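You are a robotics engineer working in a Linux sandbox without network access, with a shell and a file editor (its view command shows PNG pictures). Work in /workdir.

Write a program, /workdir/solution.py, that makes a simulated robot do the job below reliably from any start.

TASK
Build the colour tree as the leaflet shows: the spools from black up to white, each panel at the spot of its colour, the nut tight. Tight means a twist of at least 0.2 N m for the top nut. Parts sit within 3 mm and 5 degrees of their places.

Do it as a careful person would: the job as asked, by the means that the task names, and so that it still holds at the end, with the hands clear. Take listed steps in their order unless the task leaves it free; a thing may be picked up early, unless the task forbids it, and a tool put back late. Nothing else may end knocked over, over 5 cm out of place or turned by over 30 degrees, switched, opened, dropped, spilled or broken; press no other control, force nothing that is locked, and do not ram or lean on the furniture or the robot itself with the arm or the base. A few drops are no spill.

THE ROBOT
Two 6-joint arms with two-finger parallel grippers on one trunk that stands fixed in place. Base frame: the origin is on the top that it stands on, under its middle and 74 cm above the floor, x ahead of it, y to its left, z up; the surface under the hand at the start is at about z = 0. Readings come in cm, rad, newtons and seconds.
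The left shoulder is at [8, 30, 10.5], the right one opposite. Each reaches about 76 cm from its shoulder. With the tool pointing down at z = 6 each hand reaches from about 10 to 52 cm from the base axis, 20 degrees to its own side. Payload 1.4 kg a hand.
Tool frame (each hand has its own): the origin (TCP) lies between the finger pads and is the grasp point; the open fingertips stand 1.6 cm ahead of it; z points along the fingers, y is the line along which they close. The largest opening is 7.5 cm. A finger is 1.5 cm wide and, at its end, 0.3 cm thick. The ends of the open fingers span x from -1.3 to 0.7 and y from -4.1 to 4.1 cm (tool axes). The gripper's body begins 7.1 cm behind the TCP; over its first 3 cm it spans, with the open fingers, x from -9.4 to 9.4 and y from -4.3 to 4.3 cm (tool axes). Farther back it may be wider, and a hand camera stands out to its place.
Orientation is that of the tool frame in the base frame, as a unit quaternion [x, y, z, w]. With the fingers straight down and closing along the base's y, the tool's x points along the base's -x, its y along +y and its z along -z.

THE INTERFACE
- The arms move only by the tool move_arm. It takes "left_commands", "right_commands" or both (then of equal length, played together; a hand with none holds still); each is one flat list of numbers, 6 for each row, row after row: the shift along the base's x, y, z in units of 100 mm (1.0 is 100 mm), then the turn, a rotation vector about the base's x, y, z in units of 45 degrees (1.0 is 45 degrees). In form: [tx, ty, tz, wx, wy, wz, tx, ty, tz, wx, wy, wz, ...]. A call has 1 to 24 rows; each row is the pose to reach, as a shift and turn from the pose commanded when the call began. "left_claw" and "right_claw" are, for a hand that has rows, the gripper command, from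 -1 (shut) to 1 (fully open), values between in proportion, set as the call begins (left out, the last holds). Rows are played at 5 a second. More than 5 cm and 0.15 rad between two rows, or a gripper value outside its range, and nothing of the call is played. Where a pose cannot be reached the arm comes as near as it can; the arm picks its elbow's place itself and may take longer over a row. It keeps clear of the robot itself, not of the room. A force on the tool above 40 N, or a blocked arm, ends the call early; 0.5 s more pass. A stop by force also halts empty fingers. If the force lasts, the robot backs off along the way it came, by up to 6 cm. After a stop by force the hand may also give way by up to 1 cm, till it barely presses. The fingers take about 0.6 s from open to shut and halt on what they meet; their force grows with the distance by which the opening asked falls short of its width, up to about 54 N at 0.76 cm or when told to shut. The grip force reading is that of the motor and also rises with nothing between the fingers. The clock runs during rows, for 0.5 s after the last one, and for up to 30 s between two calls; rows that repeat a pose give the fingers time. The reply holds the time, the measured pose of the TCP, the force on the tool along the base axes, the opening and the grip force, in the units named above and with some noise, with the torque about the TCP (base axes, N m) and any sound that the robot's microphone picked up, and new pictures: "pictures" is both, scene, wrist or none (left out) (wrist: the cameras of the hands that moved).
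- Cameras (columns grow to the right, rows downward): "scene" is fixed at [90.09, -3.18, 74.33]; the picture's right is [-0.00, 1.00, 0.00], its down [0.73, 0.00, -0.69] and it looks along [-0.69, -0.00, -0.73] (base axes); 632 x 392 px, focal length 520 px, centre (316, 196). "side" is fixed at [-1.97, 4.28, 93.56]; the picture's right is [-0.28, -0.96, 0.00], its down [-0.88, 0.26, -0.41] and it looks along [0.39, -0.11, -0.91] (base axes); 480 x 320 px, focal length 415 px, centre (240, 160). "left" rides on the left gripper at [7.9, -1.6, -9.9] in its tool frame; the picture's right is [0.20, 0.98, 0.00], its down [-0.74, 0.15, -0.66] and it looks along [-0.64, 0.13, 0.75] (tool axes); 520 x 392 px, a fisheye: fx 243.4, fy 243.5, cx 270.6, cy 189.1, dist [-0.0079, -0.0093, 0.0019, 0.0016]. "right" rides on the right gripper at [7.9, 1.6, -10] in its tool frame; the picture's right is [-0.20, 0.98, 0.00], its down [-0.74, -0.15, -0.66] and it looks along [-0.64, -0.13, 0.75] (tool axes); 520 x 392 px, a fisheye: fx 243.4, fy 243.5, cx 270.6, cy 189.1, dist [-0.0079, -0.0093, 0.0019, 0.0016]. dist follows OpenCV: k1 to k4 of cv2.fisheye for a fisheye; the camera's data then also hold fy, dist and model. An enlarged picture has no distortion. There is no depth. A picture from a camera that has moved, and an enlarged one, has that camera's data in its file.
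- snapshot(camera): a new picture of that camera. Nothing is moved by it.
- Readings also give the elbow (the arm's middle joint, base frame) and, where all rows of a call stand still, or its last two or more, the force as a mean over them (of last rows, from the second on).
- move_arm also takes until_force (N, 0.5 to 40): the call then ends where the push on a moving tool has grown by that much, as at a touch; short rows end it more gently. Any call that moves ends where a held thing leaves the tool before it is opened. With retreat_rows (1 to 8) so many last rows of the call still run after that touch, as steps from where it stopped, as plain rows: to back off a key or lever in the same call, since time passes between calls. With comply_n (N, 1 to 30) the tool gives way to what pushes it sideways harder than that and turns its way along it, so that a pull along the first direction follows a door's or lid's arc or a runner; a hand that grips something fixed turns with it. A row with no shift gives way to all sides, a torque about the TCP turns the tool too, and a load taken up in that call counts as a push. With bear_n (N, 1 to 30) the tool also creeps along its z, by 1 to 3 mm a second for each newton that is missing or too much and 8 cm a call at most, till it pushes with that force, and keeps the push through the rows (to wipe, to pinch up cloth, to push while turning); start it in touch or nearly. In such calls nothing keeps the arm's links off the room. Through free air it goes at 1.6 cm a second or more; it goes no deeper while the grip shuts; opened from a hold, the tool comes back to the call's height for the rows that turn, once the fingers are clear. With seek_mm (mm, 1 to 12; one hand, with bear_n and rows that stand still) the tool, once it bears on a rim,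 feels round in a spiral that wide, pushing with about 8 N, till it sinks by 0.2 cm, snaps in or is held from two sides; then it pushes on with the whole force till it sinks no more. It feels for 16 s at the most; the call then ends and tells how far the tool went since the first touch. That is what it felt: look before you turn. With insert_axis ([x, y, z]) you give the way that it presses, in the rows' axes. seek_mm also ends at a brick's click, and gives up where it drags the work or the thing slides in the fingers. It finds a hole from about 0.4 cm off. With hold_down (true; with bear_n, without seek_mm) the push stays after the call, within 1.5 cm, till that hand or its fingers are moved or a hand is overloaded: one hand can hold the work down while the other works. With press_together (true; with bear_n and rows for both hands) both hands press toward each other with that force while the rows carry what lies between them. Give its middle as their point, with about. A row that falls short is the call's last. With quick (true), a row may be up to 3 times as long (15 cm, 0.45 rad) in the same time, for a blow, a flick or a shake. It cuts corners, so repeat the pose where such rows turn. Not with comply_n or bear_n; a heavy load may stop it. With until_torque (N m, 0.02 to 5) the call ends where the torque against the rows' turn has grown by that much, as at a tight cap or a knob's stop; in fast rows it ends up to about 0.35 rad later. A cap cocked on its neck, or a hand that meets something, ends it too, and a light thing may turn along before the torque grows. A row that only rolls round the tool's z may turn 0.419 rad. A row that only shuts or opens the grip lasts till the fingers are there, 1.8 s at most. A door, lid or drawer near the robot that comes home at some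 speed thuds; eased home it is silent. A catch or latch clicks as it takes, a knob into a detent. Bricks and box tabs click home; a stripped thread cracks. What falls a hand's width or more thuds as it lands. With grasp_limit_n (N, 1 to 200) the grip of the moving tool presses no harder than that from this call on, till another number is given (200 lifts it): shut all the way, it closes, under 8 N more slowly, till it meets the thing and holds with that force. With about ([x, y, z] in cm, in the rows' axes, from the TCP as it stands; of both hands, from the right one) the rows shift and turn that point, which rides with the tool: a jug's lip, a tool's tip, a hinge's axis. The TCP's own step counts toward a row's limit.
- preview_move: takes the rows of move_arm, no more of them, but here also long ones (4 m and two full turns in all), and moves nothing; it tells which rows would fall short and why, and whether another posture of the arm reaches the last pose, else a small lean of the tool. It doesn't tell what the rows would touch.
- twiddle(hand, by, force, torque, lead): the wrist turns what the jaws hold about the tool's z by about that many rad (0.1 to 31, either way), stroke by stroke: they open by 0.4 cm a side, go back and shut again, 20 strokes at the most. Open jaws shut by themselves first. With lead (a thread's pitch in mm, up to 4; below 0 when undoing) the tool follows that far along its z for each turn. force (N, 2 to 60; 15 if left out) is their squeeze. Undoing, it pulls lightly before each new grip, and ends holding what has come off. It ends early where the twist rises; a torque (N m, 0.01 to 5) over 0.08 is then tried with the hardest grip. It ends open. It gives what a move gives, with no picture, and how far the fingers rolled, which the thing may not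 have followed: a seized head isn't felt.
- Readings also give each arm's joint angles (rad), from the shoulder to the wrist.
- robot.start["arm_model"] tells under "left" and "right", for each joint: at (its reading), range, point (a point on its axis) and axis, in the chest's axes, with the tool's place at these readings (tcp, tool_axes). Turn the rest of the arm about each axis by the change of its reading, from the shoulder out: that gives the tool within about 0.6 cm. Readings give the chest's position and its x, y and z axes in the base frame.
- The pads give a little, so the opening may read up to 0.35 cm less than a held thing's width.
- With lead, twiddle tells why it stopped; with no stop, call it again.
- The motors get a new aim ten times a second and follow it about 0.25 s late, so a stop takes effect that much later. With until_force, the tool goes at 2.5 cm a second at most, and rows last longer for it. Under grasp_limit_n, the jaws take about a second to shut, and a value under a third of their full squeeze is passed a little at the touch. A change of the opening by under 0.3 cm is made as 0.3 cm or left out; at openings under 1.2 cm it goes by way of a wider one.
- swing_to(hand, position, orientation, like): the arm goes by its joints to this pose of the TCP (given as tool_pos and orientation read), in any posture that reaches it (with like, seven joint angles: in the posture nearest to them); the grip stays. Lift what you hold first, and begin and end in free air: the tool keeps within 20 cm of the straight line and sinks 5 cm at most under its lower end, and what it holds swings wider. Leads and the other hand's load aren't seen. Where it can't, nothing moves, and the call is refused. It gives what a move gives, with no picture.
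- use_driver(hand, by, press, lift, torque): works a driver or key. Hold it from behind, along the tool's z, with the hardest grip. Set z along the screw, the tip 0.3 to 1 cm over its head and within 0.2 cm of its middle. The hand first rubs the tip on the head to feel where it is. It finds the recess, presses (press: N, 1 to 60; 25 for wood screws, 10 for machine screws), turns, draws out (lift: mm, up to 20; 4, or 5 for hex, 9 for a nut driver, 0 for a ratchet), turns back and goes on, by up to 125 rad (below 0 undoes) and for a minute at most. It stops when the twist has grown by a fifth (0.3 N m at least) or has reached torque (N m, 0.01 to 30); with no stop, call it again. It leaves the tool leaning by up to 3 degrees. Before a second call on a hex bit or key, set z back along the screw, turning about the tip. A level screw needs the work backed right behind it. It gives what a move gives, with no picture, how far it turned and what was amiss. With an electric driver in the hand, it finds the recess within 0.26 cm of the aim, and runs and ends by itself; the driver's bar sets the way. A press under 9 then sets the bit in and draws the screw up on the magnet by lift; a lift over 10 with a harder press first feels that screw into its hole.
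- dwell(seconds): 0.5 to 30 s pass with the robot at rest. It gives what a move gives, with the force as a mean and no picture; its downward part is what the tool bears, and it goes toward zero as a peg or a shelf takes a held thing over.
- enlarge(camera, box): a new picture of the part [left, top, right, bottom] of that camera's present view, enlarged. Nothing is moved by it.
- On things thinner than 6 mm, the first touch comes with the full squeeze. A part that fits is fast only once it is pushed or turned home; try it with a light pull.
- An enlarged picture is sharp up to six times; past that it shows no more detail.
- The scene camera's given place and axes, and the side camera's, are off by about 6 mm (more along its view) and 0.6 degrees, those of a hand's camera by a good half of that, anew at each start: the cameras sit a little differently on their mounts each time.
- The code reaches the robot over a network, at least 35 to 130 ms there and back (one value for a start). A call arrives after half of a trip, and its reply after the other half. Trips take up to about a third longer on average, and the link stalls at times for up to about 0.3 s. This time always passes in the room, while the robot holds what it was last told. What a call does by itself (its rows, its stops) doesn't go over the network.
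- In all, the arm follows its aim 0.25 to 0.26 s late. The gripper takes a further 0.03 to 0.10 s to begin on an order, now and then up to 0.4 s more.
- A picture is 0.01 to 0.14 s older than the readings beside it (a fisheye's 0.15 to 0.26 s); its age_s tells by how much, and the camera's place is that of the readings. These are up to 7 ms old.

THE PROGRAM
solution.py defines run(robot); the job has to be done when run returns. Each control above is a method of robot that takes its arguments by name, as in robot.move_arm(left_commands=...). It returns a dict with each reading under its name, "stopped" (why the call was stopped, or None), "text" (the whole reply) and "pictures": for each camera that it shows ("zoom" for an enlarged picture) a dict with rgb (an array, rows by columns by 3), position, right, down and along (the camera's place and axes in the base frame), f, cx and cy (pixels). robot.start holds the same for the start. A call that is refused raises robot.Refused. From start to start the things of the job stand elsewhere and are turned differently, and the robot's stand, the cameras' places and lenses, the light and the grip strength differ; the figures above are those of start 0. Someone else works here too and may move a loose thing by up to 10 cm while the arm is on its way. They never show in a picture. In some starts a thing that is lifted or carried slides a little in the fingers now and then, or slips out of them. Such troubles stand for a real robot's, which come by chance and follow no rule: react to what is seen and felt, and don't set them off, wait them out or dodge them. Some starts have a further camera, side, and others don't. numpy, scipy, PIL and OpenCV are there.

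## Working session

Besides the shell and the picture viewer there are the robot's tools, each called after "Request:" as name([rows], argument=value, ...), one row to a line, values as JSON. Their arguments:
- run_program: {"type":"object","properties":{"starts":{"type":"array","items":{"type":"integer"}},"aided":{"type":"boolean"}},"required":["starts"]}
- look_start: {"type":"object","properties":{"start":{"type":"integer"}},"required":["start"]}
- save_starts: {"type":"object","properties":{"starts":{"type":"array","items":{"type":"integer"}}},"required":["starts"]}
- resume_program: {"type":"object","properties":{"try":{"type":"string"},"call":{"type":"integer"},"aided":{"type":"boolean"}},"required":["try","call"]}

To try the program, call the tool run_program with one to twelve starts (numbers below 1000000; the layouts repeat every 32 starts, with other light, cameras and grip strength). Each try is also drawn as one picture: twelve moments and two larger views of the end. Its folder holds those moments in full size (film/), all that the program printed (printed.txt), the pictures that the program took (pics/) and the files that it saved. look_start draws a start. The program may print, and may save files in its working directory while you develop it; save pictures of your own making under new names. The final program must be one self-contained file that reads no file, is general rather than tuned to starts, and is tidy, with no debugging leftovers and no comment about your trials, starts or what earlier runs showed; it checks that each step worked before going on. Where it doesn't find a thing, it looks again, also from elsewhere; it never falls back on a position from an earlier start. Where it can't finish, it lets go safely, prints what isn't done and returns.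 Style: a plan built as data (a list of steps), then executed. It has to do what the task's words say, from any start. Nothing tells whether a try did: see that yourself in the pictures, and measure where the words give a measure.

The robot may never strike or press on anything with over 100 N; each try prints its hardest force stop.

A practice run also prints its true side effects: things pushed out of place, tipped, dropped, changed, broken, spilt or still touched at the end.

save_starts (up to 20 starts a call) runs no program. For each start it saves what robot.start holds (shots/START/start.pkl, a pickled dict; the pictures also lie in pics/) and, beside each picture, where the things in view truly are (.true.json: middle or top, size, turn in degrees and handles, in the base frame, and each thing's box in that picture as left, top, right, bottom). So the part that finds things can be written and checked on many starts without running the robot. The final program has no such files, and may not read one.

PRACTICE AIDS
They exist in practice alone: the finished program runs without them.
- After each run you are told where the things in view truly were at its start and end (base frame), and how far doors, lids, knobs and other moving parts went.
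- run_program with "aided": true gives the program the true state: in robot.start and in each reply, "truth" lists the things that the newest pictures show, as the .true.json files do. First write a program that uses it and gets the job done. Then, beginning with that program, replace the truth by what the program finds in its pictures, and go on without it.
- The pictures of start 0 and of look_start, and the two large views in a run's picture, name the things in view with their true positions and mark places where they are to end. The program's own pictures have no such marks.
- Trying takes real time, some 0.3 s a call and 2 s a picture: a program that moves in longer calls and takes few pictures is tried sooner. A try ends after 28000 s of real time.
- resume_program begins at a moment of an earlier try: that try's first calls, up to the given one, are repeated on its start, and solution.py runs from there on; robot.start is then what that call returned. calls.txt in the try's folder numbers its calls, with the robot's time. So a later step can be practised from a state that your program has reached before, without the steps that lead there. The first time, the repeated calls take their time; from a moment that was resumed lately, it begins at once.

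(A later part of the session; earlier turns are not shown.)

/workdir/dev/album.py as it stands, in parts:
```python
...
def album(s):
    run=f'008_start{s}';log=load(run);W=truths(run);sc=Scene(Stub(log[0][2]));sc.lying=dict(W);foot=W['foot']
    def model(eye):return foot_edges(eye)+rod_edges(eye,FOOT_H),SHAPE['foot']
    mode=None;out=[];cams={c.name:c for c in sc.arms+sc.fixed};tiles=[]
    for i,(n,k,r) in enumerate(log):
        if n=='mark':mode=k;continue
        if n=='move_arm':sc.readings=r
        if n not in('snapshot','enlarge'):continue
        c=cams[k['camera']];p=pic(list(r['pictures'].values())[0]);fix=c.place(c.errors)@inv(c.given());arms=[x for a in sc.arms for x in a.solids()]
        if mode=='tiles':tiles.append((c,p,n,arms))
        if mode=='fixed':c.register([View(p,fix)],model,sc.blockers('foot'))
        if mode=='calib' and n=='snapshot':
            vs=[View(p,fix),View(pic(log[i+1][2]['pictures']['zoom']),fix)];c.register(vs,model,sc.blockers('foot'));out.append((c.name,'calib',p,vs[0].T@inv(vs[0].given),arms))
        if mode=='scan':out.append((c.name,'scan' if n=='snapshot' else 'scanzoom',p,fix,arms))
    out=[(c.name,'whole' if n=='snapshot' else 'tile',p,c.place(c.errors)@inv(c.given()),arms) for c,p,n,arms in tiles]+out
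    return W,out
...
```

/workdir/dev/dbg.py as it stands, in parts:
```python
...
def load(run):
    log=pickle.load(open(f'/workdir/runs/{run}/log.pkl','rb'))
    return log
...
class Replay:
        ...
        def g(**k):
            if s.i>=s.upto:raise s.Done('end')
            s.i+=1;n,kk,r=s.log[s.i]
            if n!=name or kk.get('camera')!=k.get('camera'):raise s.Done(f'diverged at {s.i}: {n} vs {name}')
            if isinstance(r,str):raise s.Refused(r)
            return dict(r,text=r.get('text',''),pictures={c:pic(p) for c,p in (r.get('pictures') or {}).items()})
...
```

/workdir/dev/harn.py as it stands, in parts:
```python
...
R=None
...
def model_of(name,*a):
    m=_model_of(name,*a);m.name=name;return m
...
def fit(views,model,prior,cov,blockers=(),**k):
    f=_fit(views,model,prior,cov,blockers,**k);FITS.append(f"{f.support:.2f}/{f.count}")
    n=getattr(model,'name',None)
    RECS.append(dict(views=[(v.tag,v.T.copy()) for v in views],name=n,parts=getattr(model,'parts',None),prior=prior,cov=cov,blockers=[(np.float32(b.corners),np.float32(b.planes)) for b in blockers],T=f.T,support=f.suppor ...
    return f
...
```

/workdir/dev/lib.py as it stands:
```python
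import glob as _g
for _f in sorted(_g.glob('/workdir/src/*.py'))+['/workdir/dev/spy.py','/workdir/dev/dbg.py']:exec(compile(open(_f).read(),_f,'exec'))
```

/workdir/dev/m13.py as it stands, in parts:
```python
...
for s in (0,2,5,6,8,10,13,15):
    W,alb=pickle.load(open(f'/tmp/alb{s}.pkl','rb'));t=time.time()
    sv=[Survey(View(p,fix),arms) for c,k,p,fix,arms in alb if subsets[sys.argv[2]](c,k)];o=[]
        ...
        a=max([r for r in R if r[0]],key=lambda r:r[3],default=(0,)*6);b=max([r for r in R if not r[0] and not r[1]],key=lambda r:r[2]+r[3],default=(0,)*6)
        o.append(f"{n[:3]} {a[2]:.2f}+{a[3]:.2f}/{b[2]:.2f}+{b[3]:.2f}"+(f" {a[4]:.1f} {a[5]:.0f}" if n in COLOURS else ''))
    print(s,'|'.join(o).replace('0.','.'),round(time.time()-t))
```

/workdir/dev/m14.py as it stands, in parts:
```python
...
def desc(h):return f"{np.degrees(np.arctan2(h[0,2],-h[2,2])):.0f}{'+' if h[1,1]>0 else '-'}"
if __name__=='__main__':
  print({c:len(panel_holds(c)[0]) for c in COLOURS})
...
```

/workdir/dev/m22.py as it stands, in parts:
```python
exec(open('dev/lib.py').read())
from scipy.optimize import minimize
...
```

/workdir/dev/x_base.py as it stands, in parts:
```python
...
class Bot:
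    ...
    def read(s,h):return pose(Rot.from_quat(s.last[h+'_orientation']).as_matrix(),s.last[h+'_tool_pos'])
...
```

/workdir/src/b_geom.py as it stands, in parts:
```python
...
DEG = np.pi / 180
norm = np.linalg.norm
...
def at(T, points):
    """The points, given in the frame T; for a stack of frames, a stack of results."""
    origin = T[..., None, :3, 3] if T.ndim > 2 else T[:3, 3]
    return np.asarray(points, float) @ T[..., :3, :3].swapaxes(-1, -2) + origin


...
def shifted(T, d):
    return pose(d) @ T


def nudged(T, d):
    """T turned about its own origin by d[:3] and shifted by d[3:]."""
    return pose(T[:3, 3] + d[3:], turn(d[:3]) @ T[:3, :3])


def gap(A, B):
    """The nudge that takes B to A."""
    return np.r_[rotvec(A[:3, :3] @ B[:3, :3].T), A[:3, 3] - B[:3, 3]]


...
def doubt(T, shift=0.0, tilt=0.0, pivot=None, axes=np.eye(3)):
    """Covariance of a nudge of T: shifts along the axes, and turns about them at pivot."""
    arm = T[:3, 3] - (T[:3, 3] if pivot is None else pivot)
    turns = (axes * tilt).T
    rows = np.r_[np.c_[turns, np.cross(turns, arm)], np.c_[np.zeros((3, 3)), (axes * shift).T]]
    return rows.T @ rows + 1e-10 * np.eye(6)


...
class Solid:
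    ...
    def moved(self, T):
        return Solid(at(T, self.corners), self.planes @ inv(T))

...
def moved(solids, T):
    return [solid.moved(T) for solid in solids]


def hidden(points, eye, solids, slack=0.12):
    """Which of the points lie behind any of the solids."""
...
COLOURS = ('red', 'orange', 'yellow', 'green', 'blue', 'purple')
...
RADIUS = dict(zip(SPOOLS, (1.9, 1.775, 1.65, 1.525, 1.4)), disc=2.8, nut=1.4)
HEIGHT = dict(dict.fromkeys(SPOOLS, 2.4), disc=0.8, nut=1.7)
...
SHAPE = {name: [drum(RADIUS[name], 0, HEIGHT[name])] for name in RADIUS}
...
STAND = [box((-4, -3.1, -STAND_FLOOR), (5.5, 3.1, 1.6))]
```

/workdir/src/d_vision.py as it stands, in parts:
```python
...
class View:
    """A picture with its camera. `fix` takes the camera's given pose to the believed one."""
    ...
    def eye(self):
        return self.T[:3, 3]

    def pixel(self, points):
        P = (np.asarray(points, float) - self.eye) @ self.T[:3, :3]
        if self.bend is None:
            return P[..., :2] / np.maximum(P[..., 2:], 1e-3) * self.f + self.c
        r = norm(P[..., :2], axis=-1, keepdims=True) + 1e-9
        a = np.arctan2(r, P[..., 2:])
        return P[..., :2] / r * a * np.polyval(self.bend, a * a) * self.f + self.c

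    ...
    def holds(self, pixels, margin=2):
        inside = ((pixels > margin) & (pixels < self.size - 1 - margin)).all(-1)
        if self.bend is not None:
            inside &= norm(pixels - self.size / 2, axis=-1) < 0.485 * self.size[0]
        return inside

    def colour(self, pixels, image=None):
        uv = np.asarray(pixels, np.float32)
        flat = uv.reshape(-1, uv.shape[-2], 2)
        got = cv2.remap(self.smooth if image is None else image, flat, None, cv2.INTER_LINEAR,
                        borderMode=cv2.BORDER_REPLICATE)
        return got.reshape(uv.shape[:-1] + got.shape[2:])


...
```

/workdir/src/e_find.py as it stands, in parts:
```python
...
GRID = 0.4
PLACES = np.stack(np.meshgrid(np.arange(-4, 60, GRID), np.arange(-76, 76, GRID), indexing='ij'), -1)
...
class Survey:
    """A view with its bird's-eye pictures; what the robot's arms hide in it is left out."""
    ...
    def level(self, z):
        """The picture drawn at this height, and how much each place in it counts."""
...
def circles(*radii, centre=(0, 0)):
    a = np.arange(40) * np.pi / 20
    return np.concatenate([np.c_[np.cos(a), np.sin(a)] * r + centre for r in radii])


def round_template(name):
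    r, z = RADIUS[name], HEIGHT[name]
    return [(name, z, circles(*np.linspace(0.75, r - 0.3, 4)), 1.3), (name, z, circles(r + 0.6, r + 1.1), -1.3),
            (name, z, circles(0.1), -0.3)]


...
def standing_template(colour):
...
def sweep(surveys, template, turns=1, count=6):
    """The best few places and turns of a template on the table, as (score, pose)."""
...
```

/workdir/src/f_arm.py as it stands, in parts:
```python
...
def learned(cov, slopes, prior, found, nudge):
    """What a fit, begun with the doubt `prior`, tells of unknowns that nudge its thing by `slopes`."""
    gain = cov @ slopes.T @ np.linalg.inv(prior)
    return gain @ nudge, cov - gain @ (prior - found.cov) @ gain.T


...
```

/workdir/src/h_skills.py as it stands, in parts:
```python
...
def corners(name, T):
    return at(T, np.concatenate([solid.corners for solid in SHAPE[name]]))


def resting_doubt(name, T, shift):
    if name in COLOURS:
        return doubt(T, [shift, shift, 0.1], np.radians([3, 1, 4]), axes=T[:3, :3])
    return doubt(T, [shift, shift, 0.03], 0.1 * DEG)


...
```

```bash
cd /workdir; export OMP_NUM_THREADS=1 OPENBLAS_NUM_THREADS=1; cat > dev/m23.py <<'E'
exec(open('dev/lib.py').read())
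def examine(album, name, T, blockers, n=5):
    cov = resting_doubt(name, T, 0.6)
    i, j = np.rint((T[:2, 3] - PLACES[0, 0]) / GRID).astype(int)
    z = HEIGHT.get(name, 8.1)
    def worth(s):
        return s.level(z)[1][i, j] * min(s.view.f[0] / norm(s.view.eye - T[:3, 3]), 20) * (1 - hidden(corners(name, T), s.view.eye, blockers).mean())
    met=count=0;sup=[]
    for s in sorted(album, key=worth)[::-1][:n]:
        if worth(s)<=0:break
        prior = cov + doubt(T, 0.25, 0.4 * DEG, s.view.eye)
        f = fit([s.view], model_of(name), T, prior, blockers, tries=0)
        met+=f.support*f.count;count+=f.count;sup.append(f.support)
        if f.support > 0.4 and f.count > 20:
            step, cov = learned(cov, np.eye(6), prior, f, gap(f.T, T));T = nudged(T, step)
    return met/(count+20),T,sup
subsets=dict(all=lambda c,k:True,noz=lambda c,k:k in('whole','calib','scan'),hands=lambda c,k:k in('calib','scan','scanzoom'),nos=lambda c,k:c!='side')
if __name__=='__main__':
 for s in (0,2,5,6,8,10,13,15):
    W,alb=pickle.load(open(f'/tmp/alb{s}.pkl','rb'));t=time.time()
    sv=[Survey(View(p,fix),arms) for c,k,p,fix,arms in alb if subsets[sys.argv[2]](c,k)];o=[]
    bl=moved(SHAPE['foot'],W['foot'])
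    if 'round' in sys.argv:bl+=[x for c in COLOURS for x in moved(SHAPE[c]+STAND,W[c])]
    for n in (RADIUS if 'round' in sys.argv else COLOURS):
        pk=sweep(sv,round_template(n)) if n in RADIUS else sweep(sv,standing_template(n),48,4);R=[]
        for sc,T in pk:
            if n in COLOURS:T=shifted(T,.6*Z)
            sup,T,_=examine(sv,n,T,bl);g=gap(T,W[n])
            d=norm(at(T,[2,0,6.75])-at(W[n],[2,0,6.75])) if n in COLOURS else norm(g[3:])
            good=d<1.2 and (n in RADIUS or abs(g[2])<.3);other=n in RADIUS and min(norm(T[:2,3]-W[m][:2,3]) for m in RADIUS)<1.5
            R.append((good,other,sc,sup,d,g[2]/DEG))
        a=max([r for r in R if r[0]],key=lambda r:r[3],default=(0,)*6);b=max([r for r in R if not r[0] and not r[1]],key=lambda r:r[2]+r[3],default=(0,)*6);c=max([r for r in R if not r[0] and r[1]],key=lambda r:r[2]+r[3],default=(0,)*6)
        o.append(f"{n[:3]} {a[2]*100:.0f}+{a[3]*100:.0f}/{b[2]*100:.0f}+{b[3]*100:.0f}"+(f" {a[4]:.1f} {a[5]:.0f}" if n in COLOURS else f"/{c[2]*100:.0f}+{c[3]*100:.0f} {a[4]:.1f}"))
    print(s,'|'.join(o).replace('0.','.'),round(time.time()-t))
E
(python3 dev/m23.py round all > /tmp/o1; python3 dev/m23.py round hands > /tmp/o3) & python3 dev/m23.py panel all; python3 dev/m23.py panel hands; wait; cat /tmp/o1 /tmp/o3
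```

```text
0 red 65+75/48+38 .2 -0|ora 54+65/47+40 .4 -0|yel 55+45/47+37 .2 -0|gre 56+64/42+38 .2 -0|blu 57+67/43+36 .4 -0|pur 47+44/38+40 .5 -5 13
2 red 71+64/55+39 .5 1|ora 50+62/42+32 .2 1|yel 62+67/66+43 .3 1|gre 69+63/50+35 .3 1|blu 60+73/55+43 .4 1|pur 52+65/38+27 .3 1 12
5 red 54+57/45+37 .7 0|ora 36+42/32+32 .5 0|yel 46+50/35+34 1.0 5|gre 72+63/55+54 .2 -1|blu 75+68/54+43 .4 0|pur 38+36/30+21 .7 0 12
6 red 68+76/43+35 .7 0|ora 52+66/43+30 .3 0|yel 69+74/48+25 .8 1|gre 64+70/45+36 .7 1|blu 44+58/40+40 .5 1|pur 55+39/50+31 .4 -6 12
8 red 42+45/27+23 .5 0|ora 59+67/48+42 .2 0|yel 51+47/38+32 .4 -0|gre 72+72/46+37 .2 -0|blu 57+68/37+49 .3 -0|pur 40+43/34+38 .9 12 12
10 red 50+77/32+43 .0 -0|ora 52+61/47+36 .3 -0|yel 60+75/35+35 .2 0|gre 41+65/28+22 .2 0|blu 53+67/49+40 .2 0|pur 45+60/32+28 .6 -0 12
13 red 57+74/41+40 .4 1|ora 46+67/36+35 .2 0|yel 57+68/38+43 .3 1|gre 73+73/50+41 .3 1|blu 74+71/59+37 .3 1|pur 49+60/36+38 .2 0 12
15 red 67+71/52+49 .2 1|ora 51+61/44+39 .4 0|yel 51+59/44+46 .1 0|gre 61+73/43+43 .3 0|blu 65+66/46+45 .6 0|pur 28+50/21+28 .5 0 12
0 red 59+55/53+30 .1 -1|ora 49+59/38+42 .3 -0|yel 60+57/50+31 .2 -0|gre 58+65/43+44 .1 -0|blu 58+67/44+35 .4 -1|pur 37+62/22+33 .6 -0 11
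2 red 68+71/47+34 .6 0|ora 48+57/40+36 .2 1|yel 60+70/52+52 .4 1|gre 68+65/47+35 .4 1|blu 63+64/49+39 .1 1|pur 55+65/38+35 .2 1 10
5 red 49+61/45+34 .2 -0|ora 44+55/34+32 .5 1|yel 63+55/41+32 .2 -1|gre 66+67/45+37 .2 -1|blu 76+72/49+37 .4 1|pur 29+32/30+29 .3 4 10
6 red 72+73/50+33 .5 0|ora 59+67/40+39 .3 0|yel 72+74/53+31 .4 0|gre 66+63/53+32 .5 0|blu 0+0/47+42 .0 0|pur 60+59/52+40 .3 0 9
8 red 34+37/31+10 .7 1|ora 56+55/41+29 .2 -0|yel 39+47/34+24 .5 1|gre 73+78/46+41 .2 -0|blu 54+71/33+38 .1 -0|pur 31+46/28+31 .2 -0 10
10 red 44+60/52+23 .6 -0|ora 51+69/44+38 .2 0|yel 56+71/45+30 .2 -1|gre 47+45/35+33 .2 -2|blu 62+68/49+47 .2 0|pur 43+68/32+27 .4 0 10
13 red 49+59/47+31 .4 1|ora 45+68/34+34 .2 0|yel 53+64/38+51 .3 1|gre 74+69/54+39 .2 0|blu 75+73/58+44 .2 0|pur 45+57/37+39 .2 0 10
15 red 53+68/39+38 .3 0|ora 52+61/45+34 .4 1|yel 52+65/39+48 .2 0|gre 48+66/36+38 .2 0|blu 68+69/46+31 .3 1|pur 29+41/26+31 .4 0 10
0 bla 37+83/30+40/0+0 .2|dar 88+82/25+42/0+0 .3|mid 99+81/21+35/0+0 .2|lig 98+69/35+38/69+47 .3|whi 85+67/24+35/70+45 .4|dis 99+61/28+45/31+20 .3|nut 31+74/15+49/0+0 .3 7
2 bla 86+83/25+40/38+66 .4|dar 72+71/34+32/0+0 .1|mid 108+78/30+44/49+56 .4|lig 95+70/23+46/89+59 .2|whi 86+69/0+0/35+51 .2|dis 69+62/17+32/28+26 .3|nut 14+73/13+50/0+0 .4 6
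5 bla 77+83/32+28/24+25 .1|dar 75+48/28+66/0+0 .1|mid 105+77/22+36/24+49 .0|lig 100+75/17+38/55+66 .1|whi 74+45/13+36/99+53 .2|dis 77+40/14+44/33+27 .3|nut 52+42/15+49/0+0 .2 6
6 bla 98+83/25+61/30+58 .1|dar 97+83/37+27/0+0 .2|mid 102+80/15+31/23+58 .4|lig 111+75/24+44/31+70 .1|whi 115+58/15+35/72+55 .2|dis 109+78/28+33/23+26 .2|nut 67+76/23+52/0+0 .4 6
8 bla 57+84/32+37/0+0 .0|dar 98+85/50+40/0+0 .2|mid 91+79/23+48/18+42 .2|lig 102+76/23+42/63+71 .1|whi 94+71/18+35/82+57 .1|dis 93+71/23+34/29+23 .2|nut 57+73/23+53/0+0 .3 6
10 bla 88+82/32+37/0+0 .1|dar 99+82/32+55/0+0 .0|mid 109+82/20+45/19+60 .0|lig 92+76/23+45/54+56 .1|whi 106+70/28+28/96+65 .1|dis 97+77/20+35/34+30 .2|nut 71+78/19+54/0+0 .1 6
13 bla 88+84/36+26/28+58 .2|dar 92+83/24+49/0+0 .2|mid 96+81/37+41/34+57 .3|lig 93+76/23+45/74+65 .1|whi 89+73/18+44/46+59 .1|dis 88+73/17+35/22+29 .2|nut 52+73/15+49/0+0 .3 6
15 bla 101+84/50+19/0+0 .1|dar 91+79/25+41/0+0 .1|mid 93+73/32+42/0+0 .1|lig 95+74/27+46/63+59 .1|whi 92+77/22+46/96+53 .0|dis 100+67/27+30/25+41 .1|nut 52+70/21+43/0+0 .1 6
0 bla 39+83/23+47/26+67 .2|dar 82+82/24+46/0+0 .3|mid 92+78/24+43/22+59 .1|lig 97+74/31+41/76+61 .3|whi 72+72/21+38/57+53 .4|dis 86+67/39+29/24+29 .1|nut 21+72/14+50/0+0 .2 5
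2 bla 90+82/25+40/37+73 .3|dar 70+82/25+60/0+0 .1|mid 100+78/32+38/52+56 .4|lig 90+70/28+41/99+59 .2|whi 74+67/11+26/32+51 .2|dis 71+62/13+35/28+23 .3|nut 24+71/13+50/0+0 .4 5
5 bla 66+82/42+31/38+74 .1|dar 97+85/29+66/0+0 .1|mid 105+77/33+41/25+51 .0|lig 106+74/19+50/51+66 .1|whi 102+71/11+48/91+56 .2|dis 100+68/15+32/29+34 .3|nut 45+76/19+48/0+0 .2 5
6 bla 99+83/29+61/31+75 .1|dar 96+85/29+47/0+0 .2|mid 91+83/18+42/26+57 .4|lig 110+77/26+45/53+56 .1|whi 113+71/15+38/65+61 .2|dis 110+74/27+35/30+26 .2|nut 56+74/22+52/0+0 .4 4
8 bla 59+83/32+37/0+0 .1|dar 94+84/50+40/0+0 .1|mid 92+81/25+45/19+48 .2|lig 103+76/25+43/59+73 .1|whi 92+75/15+38/77+61 .1|dis 101+73/23+34/16+36 .1|nut 50+73/17+58/0+0 .3 4
10 bla 99+83/32+37/0+0 .1|dar 98+79/34+71/0+0 .1|mid 97+81/23+31/24+66 .2|lig 99+76/23+45/68+58 .0|whi 101+69/17+42/82+67 .1|dis 108+72/28+31/35+25 .2|nut 49+69/18+53/0+0 .1 4
13 bla 82+83/36+26/30+59 .2|dar 92+83/24+62/0+0 .2|mid 90+78/37+41/38+58 .2|lig 88+75/23+45/74+65 .1|whi 89+73/18+44/40+59 .1|dis 69+67/21+29/22+32 .3|nut 42+73/13+51/0+0 .2 4
15 bla 93+81/50+19/0+0 .1|dar 94+78/45+29/0+0 .0|mid 94+73/32+42/0+0 .2|lig 97+71/27+46/57+61 .0|whi 89+77/22+46/89+53 .1|dis 94+64/17+33/25+41 .1|nut 0+0/15+51/0+0 .0 4
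```

```bash
cd /workdir; export OMP_NUM_THREADS=1 OPENBLAS_NUM_THREADS=1; cat > /tmp/t.py <<'E'
exec(open('dev/lib.py').read())
for s in (0,2,5,6,8,10,13,15):
    W,alb=pickle.load(open(f'/tmp/alb{s}.pkl','rb'));o=[]
    for c,k,p,fix,arms in alb:
        v=View(p,fix);P=at(W['nut'],np.c_[circles(.9),np.full(40,1.7)]);uv=v.pixel(P)
        if not v.holds(uv).all() or hidden(P,v.eye,arms+[x for c in COLOURS for x in moved(SHAPE[c],W[c])]).any():continue
        rgb=np.median(v.colour(uv),0);t=np.median(v.colour(v.pixel(at(W['nut'],np.c_[circles(4),np.zeros(40)]))),0)
        h=cv2.cvtColor(np.float32([[rgb,t]]),cv2.COLOR_RGB2HSV)[0];st=np.log(rgb+5)-np.log(t+5)
        o.append([*h[0],*h[1],st.mean(),st[2]-st[0]])
    o=np.array(o);print(s,len(o),np.percentile(o,20,0),np.percentile(o,80,0))
E
python3 /tmp/t.py; sed -i 's/doubt(T, 0.25, 0.4 \* DEG, s.view.eye)/doubt(T, 0.35, 0.5 * DEG, s.view.eye)/; s/blockers, tries=0)/blockers, tries=1)/' dev/m23.py; (python3 dev/m23.py round all > /tmp/o1) & python3 dev/m23.py panel all; wait; cat /tmp/o1
```

```text
0 17 [ 32.7    0.35 156.15  30.23   0.26 129.48  -0.11  -0.75] [ 36.49   0.69 200.87  33.2    0.34 142.55   0.16  -0.11]
2 12 [ 30.94   0.23 204.11  27.42   0.24 141.68   0.23  -0.21] [ 34.38   0.38 247.75  29.99   0.28 168.19   0.5    0.05]
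5 15 [ 35.02   0.22 116.64  33.19   0.2  114.55   0.01  -0.73] [ 38.6    0.63 186.09  36.82   0.21 132.56   0.15  -0.03]
6 11 [ 34.31   0.34 170.55  34.21   0.18 108.22   0.16  -0.51] [ 38.38   0.53 195.74  37.75   0.2  140.63   0.29  -0.2 ]
8 15 [ 35.12   0.39 148.83  33.26   0.16  93.48   0.22  -0.54] [ 43.7    0.6  186.93  51.4    0.31 110.39   0.4   -0.25]
10 15 [ 33.     0.44 156.76  27.39   0.25  98.68   0.08  -0.88] [ 37.24   0.71 175.55  31.41   0.29 129.95   0.17  -0.29]
13 8 [ 35.07   0.38 182.66  28.2    0.17 118.68   0.22  -0.42] [ 36.65   0.48 211.05  32.7    0.2  144.1    0.24  -0.29]
15 9 [ 34.83   0.34 194.94  35.85   0.25 111.18   0.27  -0.6 ] [ 38.09   0.61 205.27  37.04   0.27 126.66   0.42  -0.15]
0 red 65+75/48+42 .1 -0|ora 54+65/47+47 .4 -0|yel 55+48/47+37 .3 -0|gre 56+64/42+49 .2 -0|blu 57+67/43+38 .4 -0|pur 47+69/38+45 .6 -1 19
2 red 71+65/55+39 .5 0|ora 50+62/42+33 .2 1|yel 62+68/66+52 .4 1|gre 69+63/50+36 .3 1|blu 60+73/55+43 .4 1|pur 52+65/38+35 .3 1 17
5 red 54+63/45+37 .6 0|ora 36+63/32+42 .6 1|yel 46+50/35+42 .8 6|gre 72+65/55+54 .2 -0|blu 75+68/54+44 .4 0|pur 38+45/30+22 1.0 3 17
6 red 68+76/43+43 .8 0|ora 52+66/43+30 .3 0|yel 69+74/48+29 .9 1|gre 64+70/45+41 .7 1|blu 44+58/40+40 .6 1|pur 55+40/50+36 .3 -8 19
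8 red 42+45/27+25 .6 0|ora 59+67/48+52 .3 0|yel 51+47/38+33 .4 -0|gre 72+72/46+39 .2 -0|blu 57+68/37+49 .3 -0|pur 40+43/34+40 .9 12 18
10 red 50+77/32+43 .0 -0|ora 52+62/47+36 .3 -0|yel 60+75/35+54 .2 0|gre 41+65/27+36 .2 0|blu 53+67/49+41 .2 0|pur 45+65/32+31 .5 0 19
13 red 57+74/41+40 .5 1|ora 46+67/36+46 .3 0|yel 57+68/38+51 .3 1|gre 73+73/50+41 .3 1|blu 74+71/59+37 .4 1|pur 49+60/36+38 .2 0 17
15 red 67+71/52+51 .2 1|ora 51+61/44+43 .4 0|yel 51+59/44+47 .1 0|gre 61+73/43+44 .3 0|blu 65+73/46+45 .7 1|pur 28+50/21+30 .5 0 18
0 bla 37+83/30+46/0+0 .2|dar 88+82/25+33/0+0 .3|mid 99+81/21+43/0+0 .2|lig 98+69/32+53/69+49 .3|whi 85+67/18+55/70+48 .4|dis 99+67/33+41/31+25 .4|nut 31+75/21+51/0+0 .3 11
2 bla 86+83/25+54/38+67 .4|dar 72+71/34+34/0+0 .1|mid 108+78/30+44/49+59 .4|lig 95+70/23+49/89+65 .2|whi 86+69/0+0/35+55 .2|dis 69+62/17+41/28+32 .3|nut 14+74/13+54/0+0 .5 9
5 bla 77+83/34+32/24+71 .1|dar 75+83/41+32/0+0 .4|mid 105+77/16+49/24+63 .0|lig 100+75/17+45/55+70 .1|whi 74+73/11+41/99+54 .2|dis 77+73/14+44/33+29 .5|nut 52+79/15+51/0+0 .2 11
6 bla 98+83/41+33/30+67 .1|dar 97+83/34+35/0+0 .2|mid 102+80/15+46/23+63 .5|lig 111+76/23+48/49+56 .1|whi 115+58/14+52/72+57 .2|dis 109+78/28+38/23+29 .2|nut 67+77/23+53/0+0 .4 11
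8 bla 57+84/34+37/0+0 .0|dar 98+85/50+40/0+0 .2|mid 91+80/23+49/18+59 .2|lig 102+76/23+51/63+72 .1|whi 94+71/15+53/82+58 .1|dis 93+71/19+44/29+25 .1|nut 57+74/23+57/0+0 .4 11
10 bla 88+82/32+44/0+0 .1|dar 99+82/50+27/0+0 .1|mid 109+82/20+50/19+63 .0|lig 92+76/21+54/54+56 .1|whi 106+70/28+32/96+65 .1|dis 97+78/19+41/34+32 .2|nut 71+78/19+55/0+0 .2 10
13 bla 88+84/29+48/28+79 .2|dar 92+83/36+38/0+0 .2|mid 96+81/37+46/34+65 .3|lig 93+76/23+50/74+70 .1|whi 89+73/18+50/46+62 .1|dis 88+73/17+42/22+33 .2|nut 52+73/15+49/0+0 .3 9
15 bla 101+84/50+18/0+0 .1|dar 91+79/25+51/0+0 .1|mid 93+73/32+46/0+0 .1|lig 95+75/27+50/63+61 .1|whi 92+78/22+50/96+57 .0|dis 100+67/27+35/25+44 .1|nut 52+71/14+52/0+0 .2 10
```

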